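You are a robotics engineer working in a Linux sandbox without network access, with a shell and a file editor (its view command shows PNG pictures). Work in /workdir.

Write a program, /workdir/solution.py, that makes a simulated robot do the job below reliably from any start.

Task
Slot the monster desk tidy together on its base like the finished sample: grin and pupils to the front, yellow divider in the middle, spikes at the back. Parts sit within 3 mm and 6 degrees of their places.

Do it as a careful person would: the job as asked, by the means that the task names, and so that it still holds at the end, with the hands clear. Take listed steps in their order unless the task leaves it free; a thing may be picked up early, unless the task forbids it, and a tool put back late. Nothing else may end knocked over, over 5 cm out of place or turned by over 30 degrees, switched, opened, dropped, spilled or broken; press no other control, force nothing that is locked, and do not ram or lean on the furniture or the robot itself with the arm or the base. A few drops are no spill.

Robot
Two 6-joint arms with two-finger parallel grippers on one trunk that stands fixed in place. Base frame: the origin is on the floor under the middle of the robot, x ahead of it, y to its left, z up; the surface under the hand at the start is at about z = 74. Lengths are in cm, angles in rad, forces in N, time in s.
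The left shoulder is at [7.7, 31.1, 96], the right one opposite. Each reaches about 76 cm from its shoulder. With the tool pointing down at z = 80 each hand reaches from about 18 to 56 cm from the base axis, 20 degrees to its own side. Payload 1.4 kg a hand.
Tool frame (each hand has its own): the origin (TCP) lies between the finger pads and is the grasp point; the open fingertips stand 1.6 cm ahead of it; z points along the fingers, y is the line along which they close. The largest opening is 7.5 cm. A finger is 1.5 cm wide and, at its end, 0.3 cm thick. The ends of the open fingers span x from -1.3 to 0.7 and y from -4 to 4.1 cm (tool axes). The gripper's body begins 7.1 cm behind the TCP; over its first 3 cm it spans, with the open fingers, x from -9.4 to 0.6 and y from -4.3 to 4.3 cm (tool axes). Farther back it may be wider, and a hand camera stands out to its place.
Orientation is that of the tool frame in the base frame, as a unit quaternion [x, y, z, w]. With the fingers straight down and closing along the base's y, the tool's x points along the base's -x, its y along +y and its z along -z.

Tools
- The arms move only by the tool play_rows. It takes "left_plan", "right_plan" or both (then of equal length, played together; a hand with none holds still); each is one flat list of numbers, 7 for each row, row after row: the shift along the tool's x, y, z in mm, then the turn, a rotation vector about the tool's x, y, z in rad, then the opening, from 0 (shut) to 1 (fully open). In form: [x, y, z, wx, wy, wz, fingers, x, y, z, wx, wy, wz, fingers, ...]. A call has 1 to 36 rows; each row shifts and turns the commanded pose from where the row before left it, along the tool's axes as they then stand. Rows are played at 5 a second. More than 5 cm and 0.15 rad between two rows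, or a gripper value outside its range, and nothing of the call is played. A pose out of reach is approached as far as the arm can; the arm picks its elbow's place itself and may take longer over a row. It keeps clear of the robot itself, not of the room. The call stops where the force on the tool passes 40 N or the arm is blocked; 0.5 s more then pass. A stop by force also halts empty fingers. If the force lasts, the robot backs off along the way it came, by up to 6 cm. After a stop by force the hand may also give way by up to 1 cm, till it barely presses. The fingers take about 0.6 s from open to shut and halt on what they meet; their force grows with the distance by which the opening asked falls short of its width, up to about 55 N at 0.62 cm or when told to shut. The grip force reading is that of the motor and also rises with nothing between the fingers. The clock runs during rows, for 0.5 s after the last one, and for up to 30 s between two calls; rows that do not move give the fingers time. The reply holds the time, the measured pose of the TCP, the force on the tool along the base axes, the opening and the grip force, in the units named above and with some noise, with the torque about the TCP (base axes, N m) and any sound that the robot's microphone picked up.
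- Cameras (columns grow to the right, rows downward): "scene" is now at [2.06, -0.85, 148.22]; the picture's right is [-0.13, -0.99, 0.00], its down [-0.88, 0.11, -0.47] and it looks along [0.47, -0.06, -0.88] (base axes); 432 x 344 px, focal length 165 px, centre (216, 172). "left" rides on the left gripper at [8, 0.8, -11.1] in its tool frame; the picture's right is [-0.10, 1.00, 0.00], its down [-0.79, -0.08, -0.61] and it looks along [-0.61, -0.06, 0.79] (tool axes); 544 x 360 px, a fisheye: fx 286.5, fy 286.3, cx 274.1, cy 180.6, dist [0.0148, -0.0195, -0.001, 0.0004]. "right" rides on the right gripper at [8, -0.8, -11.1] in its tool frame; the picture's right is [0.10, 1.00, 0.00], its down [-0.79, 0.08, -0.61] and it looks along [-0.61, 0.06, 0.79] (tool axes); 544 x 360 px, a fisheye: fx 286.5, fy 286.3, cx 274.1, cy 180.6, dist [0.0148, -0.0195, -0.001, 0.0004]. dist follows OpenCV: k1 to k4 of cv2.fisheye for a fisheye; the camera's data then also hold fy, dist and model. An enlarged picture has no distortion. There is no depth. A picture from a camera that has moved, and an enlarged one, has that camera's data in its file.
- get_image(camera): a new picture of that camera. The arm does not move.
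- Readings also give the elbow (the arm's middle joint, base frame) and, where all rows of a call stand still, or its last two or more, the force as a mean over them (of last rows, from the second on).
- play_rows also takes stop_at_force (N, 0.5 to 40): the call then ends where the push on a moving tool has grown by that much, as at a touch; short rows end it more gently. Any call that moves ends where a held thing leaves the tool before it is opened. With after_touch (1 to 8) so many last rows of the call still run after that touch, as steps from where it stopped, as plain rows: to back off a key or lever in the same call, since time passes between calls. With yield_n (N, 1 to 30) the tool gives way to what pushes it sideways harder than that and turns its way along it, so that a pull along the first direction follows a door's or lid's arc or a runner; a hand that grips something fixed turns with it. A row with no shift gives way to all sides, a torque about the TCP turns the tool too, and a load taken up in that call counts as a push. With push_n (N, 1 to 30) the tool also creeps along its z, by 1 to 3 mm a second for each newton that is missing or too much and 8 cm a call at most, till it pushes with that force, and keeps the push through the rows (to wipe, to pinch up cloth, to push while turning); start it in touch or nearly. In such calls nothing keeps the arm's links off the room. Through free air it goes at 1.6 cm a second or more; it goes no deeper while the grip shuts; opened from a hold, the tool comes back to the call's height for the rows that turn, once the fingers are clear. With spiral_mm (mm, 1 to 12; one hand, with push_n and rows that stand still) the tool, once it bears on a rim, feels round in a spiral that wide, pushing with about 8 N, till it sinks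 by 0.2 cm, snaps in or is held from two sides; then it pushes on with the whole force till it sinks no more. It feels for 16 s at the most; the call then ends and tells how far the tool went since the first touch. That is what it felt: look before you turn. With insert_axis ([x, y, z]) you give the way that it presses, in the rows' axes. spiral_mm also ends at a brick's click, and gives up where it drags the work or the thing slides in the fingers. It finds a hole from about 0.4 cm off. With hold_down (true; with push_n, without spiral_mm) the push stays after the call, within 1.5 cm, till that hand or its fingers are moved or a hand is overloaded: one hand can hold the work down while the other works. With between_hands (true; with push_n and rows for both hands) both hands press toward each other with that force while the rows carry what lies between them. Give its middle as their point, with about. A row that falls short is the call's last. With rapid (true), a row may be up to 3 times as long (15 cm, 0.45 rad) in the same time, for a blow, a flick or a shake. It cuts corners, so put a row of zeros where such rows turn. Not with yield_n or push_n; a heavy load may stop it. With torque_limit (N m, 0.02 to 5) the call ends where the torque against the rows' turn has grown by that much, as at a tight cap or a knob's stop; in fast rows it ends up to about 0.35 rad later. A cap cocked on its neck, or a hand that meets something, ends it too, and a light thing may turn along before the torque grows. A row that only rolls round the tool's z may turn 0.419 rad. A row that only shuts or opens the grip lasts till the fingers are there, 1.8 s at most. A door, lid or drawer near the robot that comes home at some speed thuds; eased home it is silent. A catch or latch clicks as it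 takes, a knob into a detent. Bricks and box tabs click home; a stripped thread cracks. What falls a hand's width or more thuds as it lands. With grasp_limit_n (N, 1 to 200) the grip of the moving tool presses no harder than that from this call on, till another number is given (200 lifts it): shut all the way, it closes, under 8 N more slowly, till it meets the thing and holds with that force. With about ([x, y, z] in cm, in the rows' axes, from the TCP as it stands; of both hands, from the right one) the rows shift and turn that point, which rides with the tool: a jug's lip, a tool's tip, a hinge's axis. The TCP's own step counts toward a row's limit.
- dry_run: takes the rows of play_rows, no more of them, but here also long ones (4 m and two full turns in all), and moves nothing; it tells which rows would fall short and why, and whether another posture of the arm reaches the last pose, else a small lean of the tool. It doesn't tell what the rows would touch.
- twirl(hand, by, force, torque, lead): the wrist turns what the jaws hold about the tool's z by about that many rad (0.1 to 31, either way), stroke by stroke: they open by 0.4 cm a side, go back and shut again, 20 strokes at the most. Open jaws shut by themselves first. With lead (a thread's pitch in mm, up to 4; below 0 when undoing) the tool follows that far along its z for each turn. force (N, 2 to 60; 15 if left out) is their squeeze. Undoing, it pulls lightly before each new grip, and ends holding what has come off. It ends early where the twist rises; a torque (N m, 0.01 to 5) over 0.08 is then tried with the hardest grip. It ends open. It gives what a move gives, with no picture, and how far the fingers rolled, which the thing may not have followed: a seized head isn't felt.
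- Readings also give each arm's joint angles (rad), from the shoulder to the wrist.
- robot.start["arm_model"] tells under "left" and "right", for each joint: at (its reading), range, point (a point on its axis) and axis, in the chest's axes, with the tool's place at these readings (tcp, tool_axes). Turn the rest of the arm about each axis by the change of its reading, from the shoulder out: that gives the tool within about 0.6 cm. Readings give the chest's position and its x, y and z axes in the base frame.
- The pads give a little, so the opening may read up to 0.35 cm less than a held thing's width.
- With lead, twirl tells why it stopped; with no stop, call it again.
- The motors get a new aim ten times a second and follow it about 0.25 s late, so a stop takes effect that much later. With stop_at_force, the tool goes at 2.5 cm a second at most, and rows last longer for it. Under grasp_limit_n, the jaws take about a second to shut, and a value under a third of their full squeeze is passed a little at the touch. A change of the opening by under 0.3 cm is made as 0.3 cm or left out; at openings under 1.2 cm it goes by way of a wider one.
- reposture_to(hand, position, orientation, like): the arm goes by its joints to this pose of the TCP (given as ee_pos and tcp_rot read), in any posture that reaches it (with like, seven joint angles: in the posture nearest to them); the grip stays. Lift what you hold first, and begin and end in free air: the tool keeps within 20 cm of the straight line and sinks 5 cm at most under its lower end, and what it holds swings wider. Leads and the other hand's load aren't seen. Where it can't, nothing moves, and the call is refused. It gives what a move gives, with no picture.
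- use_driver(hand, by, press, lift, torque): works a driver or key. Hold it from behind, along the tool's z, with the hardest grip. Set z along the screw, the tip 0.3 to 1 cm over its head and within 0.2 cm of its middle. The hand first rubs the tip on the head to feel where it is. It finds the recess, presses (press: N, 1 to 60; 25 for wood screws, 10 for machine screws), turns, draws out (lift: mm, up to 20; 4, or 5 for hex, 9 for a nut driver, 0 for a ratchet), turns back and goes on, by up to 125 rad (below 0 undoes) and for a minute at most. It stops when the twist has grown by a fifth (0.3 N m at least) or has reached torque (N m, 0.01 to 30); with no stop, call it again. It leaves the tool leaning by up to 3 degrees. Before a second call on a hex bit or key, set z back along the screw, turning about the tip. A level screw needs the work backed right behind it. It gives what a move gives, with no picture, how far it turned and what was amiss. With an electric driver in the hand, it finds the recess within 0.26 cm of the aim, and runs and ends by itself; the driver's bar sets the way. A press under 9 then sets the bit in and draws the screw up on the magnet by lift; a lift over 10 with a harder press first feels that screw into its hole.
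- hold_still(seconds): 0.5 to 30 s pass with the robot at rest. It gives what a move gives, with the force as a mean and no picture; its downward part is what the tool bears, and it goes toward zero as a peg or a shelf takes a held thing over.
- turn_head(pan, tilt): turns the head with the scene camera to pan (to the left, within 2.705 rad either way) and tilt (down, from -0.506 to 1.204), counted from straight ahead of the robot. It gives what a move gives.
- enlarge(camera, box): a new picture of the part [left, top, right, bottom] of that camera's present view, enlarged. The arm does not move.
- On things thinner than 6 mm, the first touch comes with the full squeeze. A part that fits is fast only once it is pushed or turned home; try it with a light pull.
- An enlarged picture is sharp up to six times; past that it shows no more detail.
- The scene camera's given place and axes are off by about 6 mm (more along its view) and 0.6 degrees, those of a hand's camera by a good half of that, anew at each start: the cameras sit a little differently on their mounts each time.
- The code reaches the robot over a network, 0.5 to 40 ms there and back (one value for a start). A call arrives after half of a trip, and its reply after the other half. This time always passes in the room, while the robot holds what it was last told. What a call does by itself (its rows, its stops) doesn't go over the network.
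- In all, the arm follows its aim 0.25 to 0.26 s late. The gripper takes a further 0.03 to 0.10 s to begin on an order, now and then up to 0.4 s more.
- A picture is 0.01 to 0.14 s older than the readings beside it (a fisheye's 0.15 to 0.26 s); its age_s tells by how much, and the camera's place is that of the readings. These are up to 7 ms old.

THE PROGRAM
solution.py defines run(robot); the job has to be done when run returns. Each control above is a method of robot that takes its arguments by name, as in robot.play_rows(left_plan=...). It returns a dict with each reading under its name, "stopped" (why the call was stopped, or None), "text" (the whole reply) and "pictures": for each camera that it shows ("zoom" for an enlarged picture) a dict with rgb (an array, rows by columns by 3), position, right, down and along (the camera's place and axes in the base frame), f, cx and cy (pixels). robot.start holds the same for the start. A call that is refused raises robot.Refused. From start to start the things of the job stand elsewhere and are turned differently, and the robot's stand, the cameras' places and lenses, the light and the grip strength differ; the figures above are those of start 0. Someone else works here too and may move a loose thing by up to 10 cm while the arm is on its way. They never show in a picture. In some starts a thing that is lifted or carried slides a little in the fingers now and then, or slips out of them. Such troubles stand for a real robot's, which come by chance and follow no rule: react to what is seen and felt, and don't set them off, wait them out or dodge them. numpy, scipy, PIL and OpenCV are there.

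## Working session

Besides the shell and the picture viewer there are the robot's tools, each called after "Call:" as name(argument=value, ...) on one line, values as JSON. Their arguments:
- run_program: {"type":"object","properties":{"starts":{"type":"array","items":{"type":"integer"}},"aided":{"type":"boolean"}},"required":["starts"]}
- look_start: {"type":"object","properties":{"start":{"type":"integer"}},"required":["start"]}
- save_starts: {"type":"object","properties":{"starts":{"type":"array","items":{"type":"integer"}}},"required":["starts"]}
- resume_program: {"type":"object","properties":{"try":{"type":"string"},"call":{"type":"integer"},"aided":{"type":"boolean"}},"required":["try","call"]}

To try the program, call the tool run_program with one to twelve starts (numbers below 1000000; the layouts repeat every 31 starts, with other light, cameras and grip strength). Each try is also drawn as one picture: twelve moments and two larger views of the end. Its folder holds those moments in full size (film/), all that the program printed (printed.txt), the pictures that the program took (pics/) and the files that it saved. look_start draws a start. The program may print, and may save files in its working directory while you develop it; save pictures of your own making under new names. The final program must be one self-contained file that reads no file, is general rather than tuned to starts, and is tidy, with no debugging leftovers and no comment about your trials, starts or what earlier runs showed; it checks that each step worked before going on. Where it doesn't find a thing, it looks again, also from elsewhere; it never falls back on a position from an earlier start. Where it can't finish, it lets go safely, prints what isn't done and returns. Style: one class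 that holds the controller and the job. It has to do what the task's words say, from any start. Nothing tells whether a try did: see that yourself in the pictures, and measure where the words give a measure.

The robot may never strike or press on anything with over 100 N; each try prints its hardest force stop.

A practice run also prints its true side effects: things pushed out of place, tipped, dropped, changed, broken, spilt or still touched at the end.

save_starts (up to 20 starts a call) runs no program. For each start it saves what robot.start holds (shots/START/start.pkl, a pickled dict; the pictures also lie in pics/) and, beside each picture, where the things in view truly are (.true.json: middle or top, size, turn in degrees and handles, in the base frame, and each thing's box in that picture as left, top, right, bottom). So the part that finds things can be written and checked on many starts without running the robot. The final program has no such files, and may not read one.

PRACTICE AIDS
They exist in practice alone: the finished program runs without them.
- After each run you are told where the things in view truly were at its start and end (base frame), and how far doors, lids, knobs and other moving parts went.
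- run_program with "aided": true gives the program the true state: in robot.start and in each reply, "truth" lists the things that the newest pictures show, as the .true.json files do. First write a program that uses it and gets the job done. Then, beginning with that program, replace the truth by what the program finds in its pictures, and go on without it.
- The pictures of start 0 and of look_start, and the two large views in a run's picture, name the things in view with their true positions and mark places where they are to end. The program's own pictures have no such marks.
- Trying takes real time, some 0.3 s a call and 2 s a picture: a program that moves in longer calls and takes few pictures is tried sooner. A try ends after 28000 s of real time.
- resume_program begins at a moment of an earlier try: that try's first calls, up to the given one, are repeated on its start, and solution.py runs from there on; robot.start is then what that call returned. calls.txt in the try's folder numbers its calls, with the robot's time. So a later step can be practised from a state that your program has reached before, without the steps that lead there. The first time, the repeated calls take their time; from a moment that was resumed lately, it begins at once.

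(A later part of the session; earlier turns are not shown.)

```bash
cd /workdir; cat src/10_head.py src/20_class.py
```

```text
"""Slots the monster desk tidy together on its base.

The head camera finds the parts. Each part is then picked up by the hand that
can best reach both ends of its trip and is steered into place by fitting the
parts' outlines to the pictures of both hand cameras.

Lengths are in cm and angles in rad; poses are 4 x 4 matrices. A part's own
axes are x across it, y from its front to its back and z up from its foot.
"""
import functools
import itertools
from types import SimpleNamespace as Record

import cv2
import numpy as np
from numpy.linalg import inv as inverse
from scipy.linalg import block_diag
from scipy.spatial import ConvexHull
from scipy.spatial.transform import Rotation

DEGREE = np.pi / 180
X, Y, Z = np.eye(3)
HANDS = {"left": 1, "right": -1}
OTHER = {"left": "right", "right": "left"}

# The arms.
SHOULDER = np.array([6.0, 30.0, 96.0])
SHOULDER_OFFSET, UPPER_ARM, FOREARM, ELBOW_KINK = 2.0, 26.4, 25.22, 0.24
WRIST_LINK, TOOL_LENGTH, TOOL_OFFSET = 7.39, 16.63, 4.4
JOINT_RANGE = np.array([[-2.583, 3.019], [-1.536, 2.059], [0.035, 3.054],
                        [-1.536, 1.536], [0.035, 3.107], [-2.059, 2.059]])
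JOINT_PACE = np.array([32, 32, 28, 22, 22, 16])
MAX_STRETCH, MAX_OPENING, FINGERTIP = 51.0, 7.5, 1.6
TOOL_DOWN = np.diag([-1.0, 1.0, -1.0, 1.0])
# A finger's straight edge, and its sections along the tool: z, the other edge and the thickness.
FINGER_EDGE = 0.65
FINGER = [(1.55, -0.53, 0.29), (-0.2, -1.96, 0.57), (-4.2, -6.4, 2.8), (-5.2, -9.5, 3.0),
          (-6.0, -9.5, 3.0)]
MAP_SCALE, GRIP_FORCE, LIGHT_GRIP, PRESS = 9.0, 40.0, 8.0, 1.2
PARKING = {"left": (19.0, 38.0, 100.0), "right": (19.0, -46.0, 100.0)}

# The kit.
TABLE_Z, BOARD_Z = 74.0, 74.9
THICKNESS, SLOT_WIDTH, CHAMFER = 0.6, 0.68, 0.15
BASE_HEIGHT, GROOVE_DEPTH, GROOVE_X, GROOVE_LENGTH = 1.4, 0.7, 5.0, 11.35
WALL_HEIGHT, SLOT_PITCH, TAB_X, TAB_HEIGHT = 8.0, 4.0, 2.6, 1.2
EYE_RADIUS, EYE_MIDDLE, EYE_THICKNESS = 1.68, 1.3, 1.58

# Colour classes and their typical red, green and blue.
GREY, WOOD, PURPLE, ORANGE, YELLOW, GREEN, UNKNOWN = range(7)
TINTS = np.array([[0, 0, 0], [0.72, 0.57, 0.4], [0.576, 0.389, 0.72], [0.882, 0.441, 0.168],
                  [0.773, 0.611, 0.17], [0.573, 0.764, 0.298]])
HUES = np.array([0, 36, 274, 20, 52, 85])


def doubt(cm, degrees):
    """Standard errors along and about a body's own three axes."""
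    return np.r_[np.ones(3) * cm, np.ones(3) * degrees * DEGREE]


# An arm's unknowns: its joints' offsets, its trunk's pose and its camera's mount.
ARM_DOUBT = np.r_[np.array([0.8, 0.7, 0.8, 2.0, 2.0, 2.6]) * DEGREE,
                  doubt(0.6, 0.7), doubt((0.3, 0.3, 0.45), 0.4)]
HEAD_DOUBT, MODEL_DOUBT = doubt((0.5, 0.5, 0.9), 0.6), doubt(0.015, 0.12)


def shift(x=0.0, y=0.0, z=0.0):
    pose = np.eye(4)
    pose[:3, 3] = x, y, z
    return pose


def turn(vector, about=(0.0, 0.0, 0.0)):
    pose = np.eye(4)
    pose[:3, :3] = cv2.Rodrigues(np.asarray(vector, float))[0]
    pose[:3, 3] = about - pose[:3, :3] @ about
    return pose


def frame(x_axis, y_axis, z_axis, origin):
    left, _, right = np.linalg.svd(np.array([x_axis, y_axis, z_axis], float).T)
    pose = shift(*origin)
    pose[:3, :3] = left @ right
    return pose


def place(pose, points):
    """Points carried by one pose, or by each of a stack of poses."""
    moved = np.asarray(points, float) @ np.swapaxes(pose[..., :3, :3], -1, -2)
    return moved + (pose[:3, 3] if pose.ndim == 2 else pose[:, None, :3, 3])


def gap(pose, goal):
    """The shift and the rotation vector, in common axes, from a pose to a goal."""
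    rotation = Rotation.from_matrix(goal[:3, :3] @ pose[:3, :3].T).as_rotvec()
    return np.r_[goal[:3, 3] - pose[:3, 3], rotation]


def twist(step):
    return shift(*step[:3]) @ turn(step[3:])


def adjoint(pose):
    """Turns a small step in the pose's own axes into one about the room's origin."""
    axes = pose[:3, :3]
    return np.block([[axes, np.cross(pose[:3, 3], axes.T).T], [np.zeros((3, 3)), axes]])


def dot(vectors, others):
    return (vectors * others).sum(axis=-1)


def length(vectors):
    return np.linalg.norm(vectors, axis=-1)


def unit(vectors):
    return vectors / (length(vectors)[..., None] + 1e-12)


def arm_plane(heading):
    """The level directions along and across an arm with this heading."""
    outward = np.multiply.outer(np.cos(heading), X) + np.multiply.outer(np.sin(heading), Y)
    return outward, np.cross(Z, outward)


def link(pitch, outward):
    return np.sin(pitch)[..., None] * outward + np.cos(pitch)[..., None] * Z


def arm_angles(hand, tools):
    """The joint angles for tool poses, and by how much they keep within the arm's reach."""
    side, across, ahead = HANDS[hand], tools[..., :3, 0], tools[..., :3, 2]
    wrist = tools[..., :3, 3] - TOOL_OFFSET * across - TOOL_LENGTH * ahead - SHOULDER * (1, side, 1)
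    heading = np.arctan2(wrist[..., 1], wrist[..., 0])
    outward, sideways = arm_plane(heading)
    pitch = np.arctan2(dot(ahead, outward), ahead[..., 2]) % (2 * np.pi)
    span = wrist - SHOULDER_OFFSET * outward - WRIST_LINK * link(pitch, outward)
    bend = (dot(span, span) - UPPER_ARM ** 2 - FOREARM ** 2) / (2 * UPPER_ARM * FOREARM)
    bend = np.arccos(np.clip(bend, -1, 1))
    lift = np.arctan2(dot(span, outward), span[..., 2]) - np.arctan2(
        FOREARM * np.sin(bend), UPPER_ARM + FOREARM * np.cos(bend))
    unrolled = np.cross(sideways, link(pitch, outward))
    roll = np.arctan2(dot(np.cross(unrolled, across), ahead), dot(unrolled, across))
    angles = np.stack([-side * heading, lift, bend + ELBOW_KINK, pitch - lift - bend - ELBOW_KINK,
                       np.arccos(np.clip(-side * dot(ahead, sideways), -1, 1)), -side * roll], -1)
    slack = np.minimum(angles - JOINT_RANGE[:, 0], JOINT_RANGE[:, 1] - angles).min(axis=-1)
    return angles, np.minimum(slack, (MAX_STRETCH - length(span)) / 10)


def arm_chain(hand, angles):
    """The tool pose for joint angles, and each joint's place and axis."""
    side = HANDS[hand]
    heading, lift, bend, flex, swing, roll = np.moveaxis(angles, -1, 0)
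    outward, sideways = arm_plane(-side * heading)
    last = link(lift + bend + flex, outward)
    joints = SHOULDER * (1, side, 1) + np.cumsum(np.stack(
        [0 * last, SHOULDER_OFFSET * outward, UPPER_ARM * link(lift, outward),
         FOREARM * link(lift + bend - ELBOW_KINK, outward), WRIST_LINK * last, 0 * last], -2), -2)
    ahead = np.sin(swing)[..., None] * last - side * np.cos(swing)[..., None] * sideways
    unrolled = np.cross(sideways, last)
    across = (np.cos(roll)[..., None] * unrolled
              - side * np.sin(roll)[..., None] * np.cross(ahead, unrolled))
    tools = np.tile(np.eye(4), angles.shape[:-1] + (1, 1))
    tools[..., :3, :] = np.stack([across, np.cross(ahead, across), ahead, joints[..., 5, :]
                                  + TOOL_OFFSET * across + TOOL_LENGTH * ahead], -1)
    axes = [0 * last - side * Z, sideways, sideways, sideways, -side * unrolled, -side * ahead]
    return tools, joints, np.stack(axes, -2)


def solid(corners, colour=UNKNOWN):
    """A convex body as its corners and its outward planes."""
    corners = np.asarray(corners, float)
    planes = np.unique(ConvexHull(corners).equations.round(5), axis=0)
    return Record(corners=corners, planes=planes, colour=colour)


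def block(xs, ys, zs):
    return solid(list(itertools.product(xs, ys, zs)))


def plate(outline, thickness):
    return solid([(x, y, z) for x, z in outline for y in (-thickness / 2, thickness / 2)])


def edge(start, end, face, other_face, colour, mark=False, pitch=0.2):
    """Spots along an edge: place, direction, two face normals, colour and kind.

    The rim of a dark mark has the surface's normal and the way into the mark.
    """
    start, end = np.asarray(start, float), np.asarray(end, float)
    count = max(1, round(length(end - start) / pitch))
    spots = start + (np.arange(count)[:, None] + 0.5) / count * (end - start)
    shared = np.r_[unit(end - start), face, other_face, colour, mark]
    return np.c_[spots, np.tile(shared, (count, 1))]


def prism_edges(outline, thickness, colour):
    """The outer edges of a plate whose outline runs anticlockwise in x and z."""
    corners = np.array([(x, 0.0, z) for x, z in outline])
    sides = np.roll(corners, -1, axis=0) - corners
    normals = unit(np.cross(Y, sides))
    half, edges = Y * thickness / 2, []
    for i, (corner, side) in enumerate(zip(corners, sides)):
        edges += [edge(corner + s * half, corner + side + s * half, s * Y, normals[i], colour)
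                  for s in (-1, 1)]
        if sides[i - 1] @ normals[i] > 1e-6:
            edges.append(edge(corner - half, corner + half, normals[i - 1], normals[i], colour))
    return edges


def mark_edges(corners, normal, colour):
    corners = np.asarray(corners, float)
    edges = []
    for start, end in zip(corners, np.roll(corners, -1, axis=0)):
        inward = unit(np.cross(normal, end - start))
        inward *= np.sign(inward @ (corners.mean(axis=0) - start))
        edges.append(edge(start, end, normal, inward, colour, mark=True))
    return edges


def shape(solids, edges=(), colour=None):
    for piece in solids if colour else ():
        piece.colour = colour
    corners = np.vstack([piece.corners for piece in solids])
    low, high = corners.min(axis=0), corners.max(axis=0)
    return Record(solids=solids, edges=np.vstack([np.zeros((0, 14)), *edges]), low=low, high=high,
                  middle=(low + high) / 2, radius=length(high - low) / 2,
                  box=block(*zip(low, high)))


def skin(solids, pitch):
    """Points spread over the surfaces of these solids."""
    points = []
    for piece in solids:
        for corners in piece.corners[ConvexHull(piece.corners).simplices]:
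            count = int(2 * length(corners - np.roll(corners, 1, axis=0)).max() / pitch) + 1
            a, b = np.triu_indices(count + 1)
            points.append(np.c_[a, b - a, count - b] @ corners / count)
    points = np.vstack([piece.corners for piece in solids] + points)
    return points[np.unique(np.round(points / pitch), axis=0, return_index=True)[1]]


def placed_edges(pose, edges):
    axes = edges[:, 3:12].reshape(-1, 3, 3) @ pose[:3, :3].T
    return np.c_[place(pose, edges[:, :3]), axes.reshape(-1, 9), edges[:, 12:]]


def joined(pieces):
    """One shape from pairs of a shape and its pose."""
    solids = [solid(place(pose, part.corners), part.colour)
              for piece, pose in pieces for part in piece.solids]
    return shape(solids, [placed_edges(pose, piece.edges) for piece, pose in pieces])


def slot_outline(x, mouth, end):
    """A slot's corners in their anticlockwise order round the panel."""
    way = np.sign(end - mouth)
    half = way * SLOT_WIDTH / 2
    near = [(half + way * CHAMFER, mouth), (half, mouth + way * CHAMFER), (half, end)]
    return [(x - dx, z) for dx, z in near] + [(x + dx, z) for dx, z in near[::-1]]


def comb(half_width, slots, heights):
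    """The teeth between a panel's slots."""
    cuts = [x + s * SLOT_WIDTH / 2 for x in slots for s in (-1, 1)]
    return [block(xs, (-THICKNESS / 2, THICKNESS / 2), heights)
            for xs in np.reshape([-half_width, *cuts, half_width], (-1, 2))]


def side_shape():
    half, top = 5.6, GROOVE_DEPTH + WALL_HEIGHT
    floor, slots = top - WALL_HEIGHT / 2, (-SLOT_PITCH, 0.0, SLOT_PITCH)
    outline = [(-half, 0), (half, 0), (half, top)]
    for x in slots[::-1]:
        outline += slot_outline(x, top, floor)
    outline.append((-half, top))
    solids = comb(half, [], (0, floor)) + comb(half, slots, (floor, top))
    return shape(solids, prism_edges(outline, THICKNESS, PURPLE), PURPLE)


def cross_shape(colour, top, crests=(), marks=()):
    half, roof, slots = 6.6, WALL_HEIGHT / 2 + 0.04, (-GROOVE_X, GROOVE_X)
    outline = [(-half, 0), *slot_outline(slots[0], 0, roof), *slot_outline(slots[1], 0, roof),
               (half, 0), (half, top), *itertools.chain(*crests), (-half, top)]
    solids = comb(half, slots, (0, roof)) + comb(half, [], (roof, top))
    solids += [plate(crest, THICKNESS) for crest in crests]
    return shape(solids, prism_edges(outline, THICKNESS, colour) + list(marks), colour)


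def face_shape():
    top, tip = WALL_HEIGHT, WALL_HEIGHT + TAB_HEIGHT
    tabs = [[(x + 0.6, top), (x + 0.6, tip - 0.12), (x + 0.5, tip), (x - 0.5, tip),
             (x - 0.6, tip - 0.12), (x - 0.6, top)] for x in (TAB_X, -TAB_X)]
    grin = [(3.83 * np.cos(a), -THICKNESS / 2, 6.0 - 3.6 * np.sin(a))
            for a in np.linspace(0, np.pi, 19)]
    return cross_shape(GREEN, top, tabs, mark_edges(grin, -Y, GREEN)[:-1])


def spiked_shape():
    spikes = [[(x + 2.0, 9.5), (x, 12.0), (x - 2.0, 9.5)] for x in (4.4, 0.0, -4.4)]
    return cross_shape(ORANGE, 9.5, spikes)


def eye_shape():
    start = np.arcsin(EYE_MIDDLE / EYE_RADIUS)
    outline = [(EYE_RADIUS * np.cos(a), EYE_MIDDLE + EYE_RADIUS * np.sin(a))
               for a in np.linspace(-start, np.pi + start, 25)]
    socket = [(-0.65, -0.35, 0), (0.65, -0.35, 0), (0.65, 0.35, 0), (-0.65, 0.35, 0)]
    edges = prism_edges(outline, EYE_THICKNESS, GREY) + mark_edges(socket, -Z, GREY)
    return shape([plate(outline[::3], EYE_THICKNESS)], edges)


def base_shape():
    half, depth, top = 7.48, 13.56, BASE_HEIGHT
    outline = [(-half, 0.02), (half, 0.02), (half, top - 0.02), (-half, top - 0.02)]
    edges = prism_edges(outline, depth, WOOD)
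    for x in (-GROOVE_X, GROOVE_X):
        edges += mark_edges([(x + a * SLOT_WIDTH / 2, b * GROOVE_LENGTH / 2, top)
                             for a, b in ((-1, -1), (1, -1), (1, 1), (-1, 1))], Z, WOOD)
    return shape([plate(outline, depth)], edges)


def board_shape():
    low = TABLE_Z - BOARD_Z
    outline = [(-41.0, low), (41.0, low), (41.0, 0), (-41.0, 0)]
    return shape([plate(outline, 32.0)], [part[::6] for part in prism_edges(outline, 32.0, GREY)])


@functools.lru_cache(maxsize=64)
def gripper_shape(opening):
    solids = [block((-9.6, 0.8), (-4.5, 4.5), (-9.3, -6.0)),
              block((-9.4, -1.3), (-3.1, 3.1), (-20.0, -9.3))]
    edges = []
    for side in (-1, 1):
        levels = np.array([[(x, side * (opening / 2 + y), z) for x in (back, FINGER_EDGE)
                            for y in (0, thickness)] for z, back, thickness in FINGER])
        solids += [solid([*upper, *lower]) for upper, lower in zip(levels, levels[1:])]
        tip, pad = levels[:2]
        edges += [edge(tip[2], tip[3], X, Z, GREY, pitch=0.02),
                  edge(tip[3], pad[3], X, side * Y, GREY, pitch=0.1),
                  edge(tip[2], tip[0], -side * Y, Z, GREY),
                  edge(tip[0], pad[0], -side * Y, -X, GREY)]
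    return shape(solids, edges)


@functools.lru_cache(maxsize=64)
def gripper_probes(opening):
    """Points and balls, as x, y, z and radius, that stand for the gripper and its camera."""
    solids = gripper_shape(opening).solids
    tips = [piece for piece in solids if piece.corners[:, 2].max() > -1]
    points = np.vstack([skin(tips, 0.55), skin(solids, 1.5)])
    camera = [(8.6, 0, -11.6, 2.7), (5.5, 0, -13.0, 1.8), (2.5, 0, -13.0, 1.8)]
    return np.vstack([np.c_[points, np.zeros(len(points))], camera])


def arm_balls(hand, angles):
    """The centres and radii of balls that enclose an arm."""
    tools, joints, _ = arm_chain(hand, angles)
    links = [(joint, share) for joint in (1, 2) for share in np.arange(0.2, 1.1, 0.2)] + [(3, 1)]
    centres = [joints[:, joint] * (1 - share) + joints[:, joint + 1] * share for joint, share in links]
    hand_balls = np.array([(-4.4, 0, -12, 4.0), (-2, 2.5, -6, 4.2), (-2, -2.5, -6, 4.2),
                           (-7, 2.5, -6.5, 4.0), (-7, -2.5, -6.5, 4.0), (-0.5, 2, -0.5, 2.8),
                           (-0.5, -2, -0.5, 2.8), (3.5, 0, -13, 2.5), (8.6, 0, -11.6, 2.9)])
    return (np.concatenate([np.stack(centres, 1), place(tools, hand_balls[:, :3])], axis=1),
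            np.r_[np.full(len(links), 4.8), hand_balls[:, 3]])


SHAPES = {"base": base_shape(), "side": side_shape(), "divider": cross_shape(YELLOW, WALL_HEIGHT),
          "spiked": spiked_shape(), "face": face_shape(), "eye": eye_shape(),
          "board": board_shape(),
          "stand": shape([block((-3.0, 3.0), ys, (0, 2.0)) for ys in ((-1.4, -0.36), (0.36, 1.4))])}
# Round the board: the table, the window wall on the left and other people's things on the right.
SHAPES["room"] = shape([block((-99, 99), (-60, 70), (-20, TABLE_Z - BOARD_Z)),
                        block((-99, -55), (-70, 70), (-20, 99)),
                        block((54.5, 99), (-10, 70), (-20, 10))])
WORK_AREA = shift(47.0, 0, BOARD_Z) @ turn(-Z * np.pi / 2)
FURNITURE = ("board", "room")
PANEL_COLOURS = {"side": PURPLE, "divider": YELLOW, "spiked": ORANGE, "face": GREEN}

# Each seat's kind of part and its pose on the base.
SEATS = {
    "right side": ("side", shift(GROOVE_X, 0, BASE_HEIGHT - GROOVE_DEPTH) @ turn(Z * np.pi / 2)),
    "left side": ("side", shift(-GROOVE_X, 0, BASE_HEIGHT - GROOVE_DEPTH) @ turn(Z * np.pi / 2)),
    "divider": ("divider", shift(0, 0, BASE_HEIGHT)),
    "spikes": ("spiked", shift(0, SLOT_PITCH, BASE_HEIGHT)),
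    "face": ("face", shift(0, -SLOT_PITCH, BASE_HEIGHT)),
    "left eye": ("eye", shift(-TAB_X, -SLOT_PITCH, BASE_HEIGHT + WALL_HEIGHT)),
    "right eye": ("eye", shift(TAB_X, -SLOT_PITCH, BASE_HEIGHT + WALL_HEIGHT)),
}
SHAPES["sample"] = joined([(SHAPES["base"], np.eye(4))]
                          + [(SHAPES[kind], pose) for kind, pose in SEATS.values()])
HALF_TURN, QUARTER_TURN = turn(Z * np.pi), turn(X * np.pi / 2)
# For each kind: the heights over its seat at which it enters a joint, and the seats that bear it.
CROSS_JOINT = ((WALL_HEIGHT, WALL_HEIGHT / 2), ("left side", "right side"))
JOINTS = {"side": ((GROOVE_DEPTH,), ()), "eye": ((TAB_HEIGHT,), ("face",)),
          "divider": CROSS_JOINT, "spiked": CROSS_JOINT, "face": CROSS_JOINT}
EYE_RESTS = [np.eye(4), QUARTER_TURN, inverse(QUARTER_TURN), QUARTER_TURN @ QUARTER_TURN]


def pinches(spot, ahead, closing, width, opening, cost, lean=0.0):
    """The two grasps, in a part's axes, whose fingertips reach a spot."""
    return [Record(pose=frame(np.cross(way, ahead), way, ahead, spot - FINGERTIP * ahead),
                   width=width, opening=opening, cost=cost, lean=lean) for way in (closing, -closing)]


def panel_grasps(top, places):
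    """Pinches of a panel's faces; a leaning one pulls the panel straight as it is lifted."""
    grasps = []
    for x, tilt, lean in itertools.product(places, np.arange(-70, 71, 10) * DEGREE,
                                           np.array([0, 4, -4, 9, -9, 16, -16, 24, -24]) * DEGREE):
        ahead = np.sin(tilt) * X - np.cos(tilt) * Z
        spot = np.array([x, 0, top - 1.3 + 2.5 * abs(lean)]) + 1.4 * ahead
        cost = 0.5 * tilt ** 2 + 0.12 * abs(x - min(places, key=abs) * np.sign(x)) + 9 * abs(lean)
        grasps += pinches(spot, ahead, Y, THICKNESS, 2.2 + 3 * abs(lean), cost, lean)
    return grasps


def eye_grasps():
    """Pinches of an eye's faces and of its rim, from all round."""
    grasps, middle = [], EYE_MIDDLE * Z
    for angle in np.arange(48) * np.pi / 24:
        ahead = np.sin(angle) * X - np.cos(angle) * Z
        cost = 0.3 * (1 - np.cos(angle))
        grasps += pinches(middle + 0.7 * ahead, ahead, Y, EYE_THICKNESS, 2.9, cost)
        ahead = np.sin(angle) * Y - np.cos(angle) * Z
        for depth in (0.25, 0.8):
            grasps += pinches(middle + depth * ahead, ahead, X, 2 * EYE_RADIUS, 4.5, cost + 1.1 - depth)
    return grasps


GRASPS = {"side": panel_grasps(GROOVE_DEPTH + WALL_HEIGHT, (2, -2)), "eye": eye_grasps(),
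          "divider": panel_grasps(WALL_HEIGHT, (0, 2, -2, 4, -4)),
          "spiked": panel_grasps(10.0, (0, 2, -2, 4, -4)),
          "face": panel_grasps(WALL_HEIGHT, (0, 2, -2, 4, -4))}


class Trouble(Exception):
    """A step did not work out."""


class DeskTidyJob:
    """The controller and the job."""

    def __init__(self, robot):
        self.robot, self.readings = robot, {}
        self.random = np.random.default_rng(0)
        self.cast = {camera: np.ones(3) for camera in (*HANDS, "scene")}
        self.estimate, self.covariance = np.zeros(0), np.zeros((0, 0))
        self.head_slot = self.allot(HEAD_DOUBT)
        self.arms = {hand: Record(slot=self.allot(ARM_DOUBT), angles=None, gripper=Record(
            kind="gripper", holder=hand, anchor=np.eye(4), slot=None)) for hand in HANDS}
        self.bodies = []
        self.read(robot.start)
        for hand, arm in self.arms.items():
            arm.lens = robot.start["pictures"][hand]
            arm.mount = inverse(arm.reading) @ self.camera_pose(arm.lens)
            arm.opening = arm.width

    def read(self, reply):
        """Takes in a reply's readings; an arm's errors drift as it moves."""
        self.readings.update(reply)
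        for hand, arm in self.arms.items():
            arm.reading = shift(*self.readings[hand + "_ee_pos"])
            arm.reading[:3, :3] = Rotation.from_quat(self.readings[hand + "_tcp_rot"]).as_matrix()
            angles, arm.width = arm_angles(hand, arm.reading)[0], self.readings[hand + "_grip_width"]
            if arm.angles is not None:
                travel = min(length(angles - arm.angles), 1.0)
                self.loosen(arm.slot, np.full(6, np.sqrt(0.0002 + 0.02 * travel) * DEGREE))
            arm.angles, arm.gripper.shape = angles, gripper_shape(round(max(arm.width, 0), 2))
        self.refresh()
        return reply

    # ---------------------------------------------------------------- the estimate
    # One Kalman filter holds the errors of the arms, the cameras and the bodies' poses.

    def allot(self, doubts):
        start = len(self.estimate)
        self.estimate = np.r_[self.estimate, np.zeros(len(doubts))]
        self.covariance = block_diag(self.covariance, np.diag(doubts ** 2))
        return np.arange(start, len(self.estimate))

    def loosen(self, slot, doubts):
        self.covariance[slot[:len(doubts)], slot[:len(doubts)]] += doubts ** 2

    def new_body(self, kind):
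        return Record(kind=kind, shape=SHAPES[kind], slot=self.allot(np.ones(6)), holder=None,
                      anchor=np.eye(4), pose=np.eye(4))

    def assume(self, body, pose, doubts, holder=None):
        """Starts a body's estimate afresh, standing in the room or riding with a hand."""
        body.holder, body.pose = holder, pose
        body.anchor = inverse(self.tool(holder)) @ pose if holder else pose
        self.estimate[body.slot] = self.covariance[body.slot] = self.covariance[:, body.slot] = 0
        self.loosen(body.slot, doubts)

    def trunk(self, hand):
        chest = shift(z=SHOULDER[2])
        return chest @ twist(self.estimate[self.arms[hand].slot[6:12]]) @ inverse(chest)

    def tool(self, hand):
        """Where the tool truly is."""
        arm = self.arms[hand]
        return self.trunk(hand) @ arm_chain(hand, arm.angles + self.estimate[arm.slot[:6]])[0]

    def solve(self, hand, tools):
        """The joint readings at which the tool is truly at these poses, and their slack."""
        angles, slack = arm_angles(hand, inverse(self.trunk(hand)) @ tools)
        angles = angles - self.estimate[self.arms[hand].slot[:6]]
        return angles, np.minimum(slack, arm_angles(hand, arm_chain(hand, angles)[0])[1])

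    def eyepoint(self, hand):
        """The hand camera's pose in the tool's axes."""
        arm = self.arms[hand]
        return arm.mount @ twist(self.estimate[arm.slot[12:]])

    def refresh(self, view=None, bodies=()):
        """Brings the poses of the bodies and of a view into line with the estimate."""
        tools = {hand: self.tool(hand) for hand in HANDS}
        for body in (*self.bodies, *bodies, *self.grippers()):
            step = np.eye(4) if body.slot is None else twist(self.estimate[body.slot])
            body.pose = tools.get(body.holder, np.eye(4)) @ body.anchor @ step
        if view and view.holder:
            view.pose = tools[view.holder] @ self.eyepoint(view.holder)
        elif view:
            view.pose = view.anchor @ twist(self.estimate[view.slot])

    def grippers(self):
        return [arm.gripper for arm in self.arms.values()]

    def motion(self, thing):
        """How a body or a camera moves in the room with each of the unknowns."""
        rates = np.zeros((6, len(self.estimate)))
        if thing.holder:
            slot = self.arms[thing.holder].slot
            _, joints, axes = arm_chain(thing.holder, self.arms[thing.holder].angles
                                        + self.estimate[slot[:6]])
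            rates[:, slot[:6]] = np.c_[np.cross(joints, axes), axes].T
            rates[:, slot[6:12]] = adjoint(shift(z=SHOULDER[2]))
        if thing.slot is not None:
            rates[:, thing.slot] = adjoint(thing.pose)
        return rates

    def relative_motion(self, body, other):
        return adjoint(inverse(body.pose)) @ (self.motion(body) - self.motion(other))
```

```bash
cd /workdir; cat src/30_vision.py src/40_survey.py
```

```text
    # ---------------------------------------------------------------- pictures

    @staticmethod
    def camera_pose(picture):
        return frame(picture["right"], picture["down"], picture["along"], picture["position"])

    def balance(self, view, camera, image):
        """The picture with its camera's colour cast, as seen on the grey board, taken out."""
        grid = np.stack(np.meshgrid(np.arange(-34, 35, 1.5), np.arange(-12, 13, 1.5), [0.1]), -1)
        board = self.named("board")
        points = place(board[0].pose if board else WORK_AREA, grid.reshape(-1, 3))
        points = points[self.in_view(view, points)]
        points = points[~self.hidden(points, view.pose[:3, 3], self.bodies + self.grippers())]
        if len(points) > 40:
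            colours = self.sample(image, self.project(view, points)[None])[0] + 1
            usable = (colours.max(axis=1) < 245) & (colours.min(axis=1) > 35)
            usable &= colours[:, 2] / colours[:, 0] > np.percentile(colours[:, 2] / colours[:, 0], 20)
            if usable.sum() > 25:
                cast = np.median(unit(colours[usable]), axis=0)
                self.cast[camera] = cast / cast.mean()
        return (image / self.cast[camera]).astype(np.float32)

    def make_view(self, camera, rgb, focal, centre, pose=None):
        """A white-balanced picture with its camera and a colour class for each pixel."""
        holder = camera if camera in HANDS else None
        view = Record(focal=focal, centre=np.asarray(centre) - 0.5, size=np.array(rgb.shape[1::-1]),
                      distances={}, holder=holder, anchor=pose,
                      slot=self.arms[camera].slot[12:] if holder else self.head_slot)
        self.refresh(view)
        view.image = self.balance(view, camera, cv2.GaussianBlur(np.float32(rgb), (0, 0), 0.8))
        hue, depth, _ = cv2.split(cv2.cvtColor(view.image, cv2.COLOR_RGB2HSV))
        view.label = np.select(
            [(hue > 248) & (hue < 315) & (depth > 0.13), depth < 0.16,
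             (hue > 10) & (hue < 33) & (depth > 0.66), (hue > 33) & (hue < 64) & (depth > 0.57),
             (hue > 64) & (hue < 140) & (depth > 0.3), (hue > 15) & (hue < 75)],
            [PURPLE, GREY, ORANGE, YELLOW, GREEN, WOOD], UNKNOWN).astype(np.uint8)
        return view

    @staticmethod
    def project(view, points):
        local = place(inverse(view.pose), points)
        return view.centre + view.focal * local[..., :2] / np.maximum(local[..., 2:], 0.5)

    def in_view(self, view, points):
        pixels = self.project(view, points)
        return (((pixels > 4) & (pixels < view.size - 5)).all(axis=-1)
                & ((points - view.pose[:3, 3]) @ view.pose[:3, 2] > 3))

    @staticmethod
    def unproject(view, pixels, height):
        """Where the rays through these pixels meet a level plane."""
        flat = (np.asarray(pixels, float) - view.centre) / view.focal
        rays = np.concatenate([flat, np.ones_like(flat[..., :1])], axis=-1) @ view.pose[:3, :3].T
        return view.pose[:3, 3] + rays * (height - view.pose[2, 3]) / np.minimum(rays[..., 2:], -0.1)

    @staticmethod
    def sample(image, pixels, method=cv2.INTER_LINEAR):
        return cv2.remap(image, pixels.astype(np.float32), None, method,
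                         borderMode=cv2.BORDER_REPLICATE)

    @staticmethod
    def hidden(points, camera, bodies, colours=None):
        """Which points have a body, or one of their colour, between them and the camera."""
        blocked = np.zeros(len(points), bool)
        for body in bodies:
            back = inverse(body.pose)
            starts = place(back, points)
            rays = place(back, camera) - starts
            nearest = np.clip(dot(body.shape.middle - starts, rays) / dot(rays, rays), 0, 1)
            near = length(starts + nearest[:, None] * rays - body.shape.middle) < body.shape.radius
            near = np.flatnonzero(near & ~blocked)
            for piece in body.shape.solids if len(near) else ():
                normals, offsets = piece.planes[:, :3], piece.planes[:, 3]
                height = starts[near] @ normals.T + offsets + 0.015
                slope = rays[near] @ normals.T + 1e-12
                enter = np.where(slope < 0, -height / slope, 0).max(axis=1)
                leave = np.where(slope > 0, -height / slope, 1).min(axis=1)
                alike = colours is None or colours[near] == piece.colour
                blocked[near] |= (np.maximum(enter, 0) < np.minimum(leave, 1)) & alike
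        return blocked

    def outline(self, view, body, alone=False):
        """The spots of a body's silhouette and dark marks that stand out in the view."""
        edges, camera = body.shape.edges, view.pose[:3, 3]
        sight = unit(place(inverse(body.pose), camera) - edges[:, :3])
        first, second = dot(sight, edges[:, 6:9]), dot(sight, edges[:, 9:12])
        keep = np.where(edges[:, 13] > 0, first > 0.2, first * second < 0)
        edges = edges[keep & (np.abs(dot(sight, edges[:, 3:6])) < 0.98)]
        edges = edges[self.in_view(view, place(body.pose, edges[:, :3]))]
        screens = [body] + [other for other in self.bodies + self.grippers()
                            if not alone and other is not body and other.kind != "room"]
        edges = edges[~self.hidden(place(body.pose, edges[:, :3]), camera, screens)]
        pixels, normals, _ = self.trace(view, body.pose, edges)
        beyond = self.unproject(view, pixels + 3 * normals, TABLE_Z)
        return edges[(edges[:, 13] > 0) | ~self.hidden(beyond, camera, screens, edges[:, 12])]

    def trace(self, view, pose, edges):
        """The pixels of outline spots, their outward normals and their flow with the pose."""
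        pose = inverse(view.pose) @ pose
        local = place(pose, edges[:, :3])
        depth = np.maximum(local[:, 2:], 0.5)
        slopes = pose[:2, :3] - (local[:, :2] / depth)[..., None] * pose[2, :3]
        slopes = slopes * (view.focal / depth)[..., None]
        outward = edges[:, 9:12] + edges[:, 6:9] * (1 - edges[:, 13:])
        normals = unit(dot(slopes, edges[:, None, 3:6]))[:, ::-1] * (1, -1)
        normals *= np.where(dot(normals, dot(slopes, outward[:, None])) < 0, -1, 1)[:, None]
        flow = np.concatenate([slopes, np.cross(edges[:, None, :3], slopes)], axis=-1)
        return view.centre + view.focal * local[:, :2] / depth, normals, flow

    def find_edges(self, view, edges, pixels, normals, span):
        """How far out along its normal each spot's edge lies, and how clear it is."""
        steps = np.arange(-span - 3, span + 4)
        grid = pixels[:, None] + normals[:, None] * steps[:, None]
        aside = normals[:, None, ::-1] * (1.2, -1.2)
        profile = sum(self.sample(view.image, grid + k * aside) for k in (-1, 0, 1)) / 3
        change = profile[:, 2:] - profile[:, :-2]
        colour, mark = edges[:, 12:13].astype(int), edges[:, 13:] > 0
        repaint = length(change - dot(change, TINTS[colour])[..., None] * TINTS[colour])
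        strength = np.where(mark, np.maximum(-change.mean(-1), 0), repaint)
        own = self.sample(view.label, grid, cv2.INTER_NEAREST) == colour
        hue, depth, _ = cv2.split(cv2.cvtColor(profile, cv2.COLOR_RGB2HSV))
        pale = own | (np.abs(hue - HUES[colour]) < 14) & (depth > 0.2)
        before, here, after = strength[:, 1:-3], strength[:, 2:-2], strength[:, 3:-1]
        inside = pale[:, :-6] | pale[:, 1:-5] | (colour == GREY)
        outside = own[:, 6:] & ~mark & (colour != GREY)
        clarity = here / (here + 8) * ((here >= before) & (here > after) & (here > 2.5))
        clarity = clarity * np.where(inside, 1, 0.15) * np.where(outside, 0.2, 1)
        clarity *= here / (here.max(axis=1, keepdims=True) + 1e-6) * 0.5 + 0.5
        best = np.argmax(clarity * np.exp(-0.5 * (steps[3:-3] / span) ** 2), axis=1)
        before, here, after, clarity = (values[np.arange(len(best)), best]
                                        for values in (before, here, after, clarity))
        bend = np.minimum(before - 2 * here + after, -1e-6)
        return best - span + np.clip(0.5 * (before - after) / bend, -0.5, 0.5), clarity

    @staticmethod
    def edge_distances(view, colour, mark):
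        """For eight directions, each pixel's distance from such an edge facing that way."""
        if (colour, mark) not in view.distances:
            if mark or colour == GREY:
                paint = np.log(view.image[..., 2 - mark] + 20) * (1.6 if mark else 4.0)
            else:
                paint = (view.label == colour).astype(np.float32)
            paint = cv2.GaussianBlur(paint, (0, 0), 1.0)
            slopes = [cv2.Sobel(paint, cv2.CV_32F, *order) for order in ((1, 0), (0, 1))]
            ridge = cv2.Canny(*((slope * 100).astype(np.int16) for slope in slopes), 50, 90,
                              L2gradient=True) > 0
            facing = np.arctan2(-slopes[1], -slopes[0])
            maps = []
            for way in np.arange(8) * np.pi / 4:
                accord = np.cos(facing - way)
                accord = np.abs(accord) if colour == GREY and not mark else accord
                maps.append(cv2.distanceTransform((~ridge | (accord < 0.83)).astype(np.uint8),
                                                  cv2.DIST_L2, 3))
            view.distances[colour, mark] = np.minimum(maps, 999)
        return view.distances[colour, mark]

    def nearness(self, view, edges, pixels, normals, reach):
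        """For sets of pixels, the share of the spots that have a like edge within reach."""
        columns, rows = np.moveaxis(np.clip(pixels + 0.5, 0, view.size - 1).astype(int), -1, 0)
        ways = np.round(np.arctan2(normals[:, 1], normals[:, 0]) * 4 / np.pi).astype(int) % 8
        distance = np.zeros(rows.shape, np.float32)
        for colour, mark in np.unique(edges[:, 12:].astype(int), axis=0):
            mine = (edges[:, 12:] == (colour, mark)).all(axis=1)
            maps = self.edge_distances(view, GREY if mark else colour, mark)
            distance[:, mine] = maps[ways[mine], rows[:, mine], columns[:, mine]]
        return (1 / (1 + (distance / reach) ** 2)).mean(axis=1)

    def search(self, view, bodies):
        """Shifts the estimate, within its doubt, till the outlines lie near their edges."""
        root, columns = np.linalg.cholesky(self.covariance), []
        for body in bodies:
            edges = self.outline(view, body)
            pixels, normals, flow = self.trace(view, body.pose, edges)
            columns.append((edges, pixels, normals, flow @ self.relative_motion(body, view) @ root))
        columns = [np.concatenate(column) for column in zip(*columns)]
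        edges, pixels, normals, flow = (column[::len(column) // 220 + 1] for column in columns)
        if len(edges) < 12:
            return
        rows = (normals[:, None] @ flow)[:, 0]
        sizes, ways = np.linalg.eigh(rows.T @ rows / len(rows))
        sizes, ways = np.sqrt(np.abs(sizes[:-8:-1])) + 1e-6, ways.T[:-8:-1]
        flow, best, spread = flow @ ways.T, np.zeros((1, len(ways))), 1.6 * sizes[0]
        while spread > 2.5:
            trials = best[self.random.integers(len(best), size=900)]
            trials = trials + self.random.normal(size=trials.shape) * np.minimum(1.4, spread / sizes)
            trials = np.vstack([best, trials])
            moved = pixels + np.moveaxis(flow @ trials.T, -1, 0)
            score = self.nearness(view, edges, moved, normals, max(spread / 2.5, 2.0))
            best = trials[np.argsort(0.004 * dot(trials, trials) - score)[:10]]
            spread *= 0.65
        self.estimate += root @ ways.T @ best[0]
        self.refresh(view, bodies)

    def fit(self, view, bodies):
        """Folds a view of these bodies into the estimate.

        Each body is left with the number of its spots in view and the share that was found.
        """
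        prior, stiffness = self.estimate.copy(), np.linalg.inv(self.covariance)
        self.refresh(view, bodies)
        self.search(view, bodies)
        for span in (7, 5, 3, 3):
            matches = []
            for body in bodies:
                if span > 3:
                    body.spots, body.support = self.outline(view, body), 0.0
                if len(body.spots) > 5:
                    pixels, normals, _ = self.trace(view, body.pose, body.spots)
                    offsets, clarity = self.find_edges(view, body.spots, pixels, normals, span)
                    matches.append((body, pixels + offsets[:, None] * normals, clarity,
                                    self.relative_motion(body, view)))
            for scale in (span / 3, span / 5):
                normal, pull = stiffness.copy(), stiffness @ (prior - self.estimate)
                for body, goals, clarity, motion in matches:
                    pixels, normals, flow = self.trace(view, body.pose, body.spots)
                    near = 1.0 + 0.03 * length(flow[:, 0, :3])
                    error, rows = dot(goals - pixels, normals), (normals[:, None] @ flow)[:, 0]
                    weighted = rows.T * clarity / (1 + (error / scale) ** 2)
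                    gain = motion.T @ inverse(np.eye(6) + weighted @ rows * MODEL_DOUBT ** 2)
                    normal += gain @ weighted @ rows @ motion
                    pull += gain @ weighted @ error
                    clear = clarity > np.where(body.spots[:, 12] == GREY, 0.35, 0.12)
                    body.support = np.mean((np.abs(error) < near) & clear)
                self.estimate += np.linalg.solve(normal, pull)
                self.refresh(view, bodies)
        spread = np.linalg.inv(normal)
        self.covariance = (spread + spread.T) / 2

    def snapshot(self):
        return self.estimate.copy(), self.covariance.copy()

    def restore(self, snapshot, view=None):
        self.estimate, self.covariance = (values.copy() for values in snapshot)
        self.refresh(view)

    # ---------------------------------------------------------------- finding things

    def head_view(self, middle, size):
        """Enlarged head pictures of an area of the table, joined into one view from above."""
        picture = self.read(self.robot.get_image(camera="scene"))["pictures"]["scene"]
        head, (height, width) = self.camera_pose(picture), picture["rgb"].shape[:2]
        lens = Record(pose=head, focal=picture["f"], centre=np.array([picture["cx"], picture["cy"]]))
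        above = Record(pose=frame(-Y, -X, -Z, head[:3, 3]), centre=np.zeros(2),
                       focal=MAP_SCALE * (head[2, 3] - BOARD_Z))
        extent = (np.array(size[::-1]) * MAP_SCALE).astype(int)
        above.centre = extent / 2 - self.project(above, [*middle[:2], BOARD_Z])
        grid = np.stack(np.meshgrid(*(np.arange(count) + 0.5 for count in extent)), axis=-1)
        ground = self.unproject(above, grid, BOARD_Z)
        rays = (self.project(lens, ground) - lens.centre) / lens.focal
        mosaic = np.float32(self.sample(picture["rgb"], rays * lens.focal + lens.centre - 0.5))
        tile = np.array([0.54, 0.43]) * lens.focal
        pixels = rays.reshape(-1, 2) * lens.focal + lens.centre
        low, high = np.percentile(pixels, (1, 99), axis=0)
        starts = [np.linspace(a, b - c, int(np.ceil((b - a) / c - 0.1)))
                  for a, b, c in zip(low, high, tile)]
        for corner in itertools.product(*starts):
            corner = np.clip(corner, 0, (width, height) - tile - 0.01)
            reply = self.robot.enlarge(camera="scene", box=[*corner, *(corner + tile)])
            zoom = self.read(reply)["pictures"]["zoom"]
            spots = rays * zoom["f"] + (zoom["cx"] - 0.5, zoom["cy"] - 0.5)
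            covered = ((spots > 0) & (spots < np.array(zoom["rgb"].shape[1::-1]) - 1)).all(axis=-1)
            sharp = self.sample(zoom["rgb"], spots, cv2.INTER_CUBIC)[covered]
            if covered.any():
                mosaic[covered] = sharp * np.median((mosaic[covered] + 1) / (sharp + 1.0))
        return self.make_view("scene", mosaic, above.focal, above.centre, above.pose)

    def covered(self, view, bodies, margin):
        """The pixels that these bodies fill, with a margin in pixels."""
        mask = np.zeros(view.label.shape, np.uint8)
        for body in bodies:
            for piece in body.shape.solids:
                pixels = self.project(view, place(body.pose, piece.corners))
                cv2.fillConvexPoly(mask, cv2.convexHull(np.round(pixels).astype(np.int32)), 1)
        return cv2.dilate(mask, np.ones((2 * margin + 1,) * 2, np.uint8)) > 0

    def blobs(self, view, mask, height, least):
        """Where the patches of at least this area lie at that height, the largest first."""
        mask = cv2.morphologyEx(mask.astype(np.uint8), cv2.MORPH_OPEN, np.ones((3, 3), np.uint8))
        _, _, stats, centres = cv2.connectedComponentsWithStats(mask)
        spots = self.unproject(view, centres[1:], height)
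        areas = stats[1:, 4] * ((spots - view.pose[:3, 3]) @ view.pose[:3, 2] / view.focal) ** 2
        return [spots[i] for i in np.argsort(-areas)[:8] if areas[i] > least]

    def guesses(self, view, body, rests, spot, radius):
        """Scored poses of a body near a spot, one for each way of resting and heading."""
        pixel = length(view.pose[:3, 3] - spot) / view.focal
        pitch = max(radius / 28, 2 * pixel)
        line = np.arange(-radius, radius + pitch / 2, pitch)
        offsets, found = np.stack(np.meshgrid(line, line, [0]), axis=-1).reshape(-1, 3), []
        for rest in rests:
            body.pose = shift(*(spot - place(rest, body.shape.middle))[:2]) @ rest
            edges = self.outline(view, body, alone=radius > 4)
            if len(edges) > 12:
                share, edges = min(1, len(edges) / 30), edges[::len(edges) // 90 + 1]
                pixels, normals, flow = self.trace(view, body.pose, edges)
                moved = pixels + np.moveaxis(flow[..., :3] @ rest[:3, :3].T @ offsets.T, -1, 0)
                score = self.nearness(view, edges, moved, normals, max(2.0, pitch / pixel))
                found.append((share * score.max(), shift(*offsets[score.argmax()]) @ body.pose))
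        return found

    def discover(self, view, body, guesses, doubts, trials=4, least=0.5):
        """Fits the best guesses in turn and keeps the one that the view bears out best."""
        before, results = self.snapshot(), []
        for _, pose in sorted(guesses, key=lambda guess: -guess[0])[:trials]:
            self.assume(body, pose, doubts(pose))
            self.fit(view, [body])
            merit = (body.support - 0.35) * np.sqrt(len(body.spots))
            results.append((merit, body.support, pose, self.snapshot()))
            self.restore(before, view)
        merit, support, pose, after = max(results, key=lambda result: result[0], default=[0] * 4)
        if support < least or merit < 1.5:
            return False
        body.anchor, body.holder, body.support = pose, None, support
        self.bodies.append(body)
        self.restore(after, view)
        return True

    @staticmethod
    def headings(rest, step, end=360):
        return [turn(Z * (angle - 90) * DEGREE) @ rest for angle in np.arange(0, end, step)]

    @staticmethod
    def resting(cm, degrees, sink=0.03, lean=0.3):
        """The doubts of a thing that rests on something level, as a function of its pose."""
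        return lambda pose: np.kron(np.eye(2), np.abs(pose[:3, :3].T)) @ doubt(
            (cm, cm, sink), (lean, lean, degrees))

    def find_parts(self, view):
        """Finds in a view from above whatever of the set-up is still unknown."""
        upright, known = shift(z=BOARD_Z), [body.kind for body in self.bodies]
        colours = {"sample": ORANGE, **PANEL_COLOURS}
        for kind in ("sample", "side", "side", "spiked", "divider", "face"):
            if kind in known:
                known.remove(kind)
                continue
            body = self.new_body(kind)
            free = ~self.covered(view, [part for part in self.bodies if part.kind in colours], 3)
            rests = self.headings(upright, 10, 360 if kind in ("sample", "face") else 180)
            spots = self.blobs(view, (view.label == colours[kind]) & free, BOARD_Z + 5, 4.0)[:3]
            guesses = [guess for spot in spots for guess in self.guesses(
                view, body, rests, spot, 10 if kind == "sample" else 5)]
            if self.discover(view, body, guesses, self.resting(0.6, 5)) and kind != "sample":
                stand = self.new_body("stand")
                self.assume(stand, body.pose, doubt(0.1, 0.5))
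                self.bodies.append(stand)
        if self.bodies and not self.named("base"):
            base, board = self.new_body("base"), self.new_body("board")
            spot = np.mean([body.pose[:3, 3] for body in self.bodies], axis=0)
            rests = self.headings(turn(-Z * np.pi / 2) @ upright, 10, 180)
            guesses = self.guesses(view, base, rests, spot, 22)
            if self.discover(view, base, guesses, self.resting(0.8, 5, 0.01, 0.05)):
                self.assume(board, base.pose, doubt((1.5, 1.5, 0.01), (0.02, 0.02, 0.5)))
                self.bodies.append(board)
                self.fit(view, self.landmarks())
                self.fit(view, [board])
                self.bodies.append(Record(kind="room", shape=SHAPES["room"], holder=None,
                                          slot=None, anchor=board.pose, pose=board.pose))

    def white_spots(self, view):
        """Where patches that might be loose eyes lie, the likeliest first."""
        scale = view.focal * -view.pose[2, 2] / (view.pose[2, 3] - BOARD_Z)
        known = self.covered(view, self.landmarks() + self.named("eye") + self.grippers(), int(0.7 * scale))
        blue = np.clip(view.image[..., 2], 0, 255).astype(np.uint8)
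        blue[known] = np.median(blue)
        contrast = blue / (cv2.medianBlur(blue, min(int(4 * scale), 120) * 2 + 1) + 8.0)
        white = (view.label == GREY) & (contrast > 1.08) & ~known
        white = cv2.morphologyEx(white.astype(np.uint8), cv2.MORPH_OPEN,
                                 np.ones((int(0.5 * scale) + 1,) * 2, np.uint8))
        _, patches, stats, centres = cv2.connectedComponentsWithStats(white)
        spots, found = self.unproject(view, centres, BOARD_Z + 1.2), []
        on_board = place(inverse(self.named("board")[0].pose), spots)
        for i, area in enumerate(stats[:, 4] / scale ** 2):
            if i and 1 < area < 30 and abs(on_board[i, 0]) < 54 and abs(on_board[i, 1]) < 24:
                found.append(((contrast[patches == i].mean() - 1) * min(area / 5, 1, 12 / area), i))
        return [spots[i] for _, i in sorted(found, reverse=True)]

    def floor_heights(self, spot, margin):
        """The heights of the surfaces within a margin of a spot."""
        board = self.named("board")[0]
        outside = (np.abs(place(inverse(board.pose), spot)) - board.shape.high)[:2].max()
        return [height for height, there in ((BOARD_Z, outside < margin), (TABLE_Z, outside > -margin))
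                if there]

    @staticmethod
    def grounded(body, pose, height):
        """The pose, raised or lowered till the body touches a level surface."""
        lowest = place(pose, np.vstack([piece.corners for piece in body.shape.solids]))[:, 2].min()
        return shift(z=height - lowest) @ pose

    def pupil_seen(self, view, eye):
        """Turns an eye's estimate so that its pupil is where the view shows it, if it does."""
        facing = unit(place(inverse(eye.pose), view.pose[:3, 3]) - EYE_MIDDLE * Z)[1]
        ring = np.array([(np.cos(a), 0, np.sin(a)) for a in np.arange(12) * np.pi / 6])
        middle = np.array([0, np.sign(facing) * EYE_THICKNESS / 2, 1.44])
        points = place(eye.pose, middle + np.vstack([0.45 * ring, 1.05 * ring]))
        if abs(facing) < 0.3 or self.hidden(points, view.pose[:3, 3], self.bodies + self.grippers()).sum() > 6:
            return False
        inner, outer = self.sample(view.image, self.project(view, points).reshape(2, -1, 2))[..., 1]
        if (np.mean(inner < 0.9 * outer) > 0.6) != (facing < 0):
            self.assume(eye, eye.pose @ HALF_TURN, doubt(0.1, 2), eye.holder)
        return True

    def make_out_eye(self, view):
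        """A so far unknown eye that a close view shows, or None."""
        eye = self.new_body("eye")
        for spot in self.white_spots(view)[:2]:
            rests = [self.grounded(eye, pose, height) for height in self.floor_heights(spot, 1.5)
                     for rest in EYE_RESTS for pose in self.headings(rest, 15)]
            guesses = self.guesses(view, eye, rests, spot, 1.6)
            if self.discover(view, eye, guesses, self.resting(0.3, 8, 0.05, 1.5), 10, 0.6):
                return eye
        return None

    def inspect(self, spot):
        """Looks closely at a spot, and from a second side at an eye that is there."""
        box = SHAPES["eye"].box.corners - EYE_MIDDLE * Z
        hand = self.go_and_see(spot + box, [(-0.5, 0, 1)])
        view = self.hand_view(hand, spot + 3 * box)
        self.observe(view)
        eye = self.make_out_eye(view)
        if eye:
            points, normal = place(eye.pose, eye.shape.box.corners), eye.pose[:3, 1]
            view = self.hand_view(self.go_and_see(points, [Z + normal, Z - normal]), points)
            self.observe(view, eye)
            if eye.support < 0.6 or not self.pupil_seen(view, eye):
                self.forget(eye)

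    def go_and_see(self, points, towards):
        """Brings a free hand's camera to where it sees these points; returns that hand."""
        for hand in sorted(HANDS, key=lambda hand: -HANDS[hand] * points[0, 1]):
            path = None if self.load(hand) else self.way_to_view(hand, points, towards, (20, 25))
            if path is not None:
                self.move(hand, path)
                return hand
        raise Trouble("no camera can be brought to look")

    def forget(self, body):
        self.bodies = [other for other in self.bodies if other is not body]

    def named(self, *kinds):
        return [body for body in self.bodies if body.kind in kinds]

    def landmarks(self):
        return self.named("base", "sample", *PANEL_COLOURS)
```

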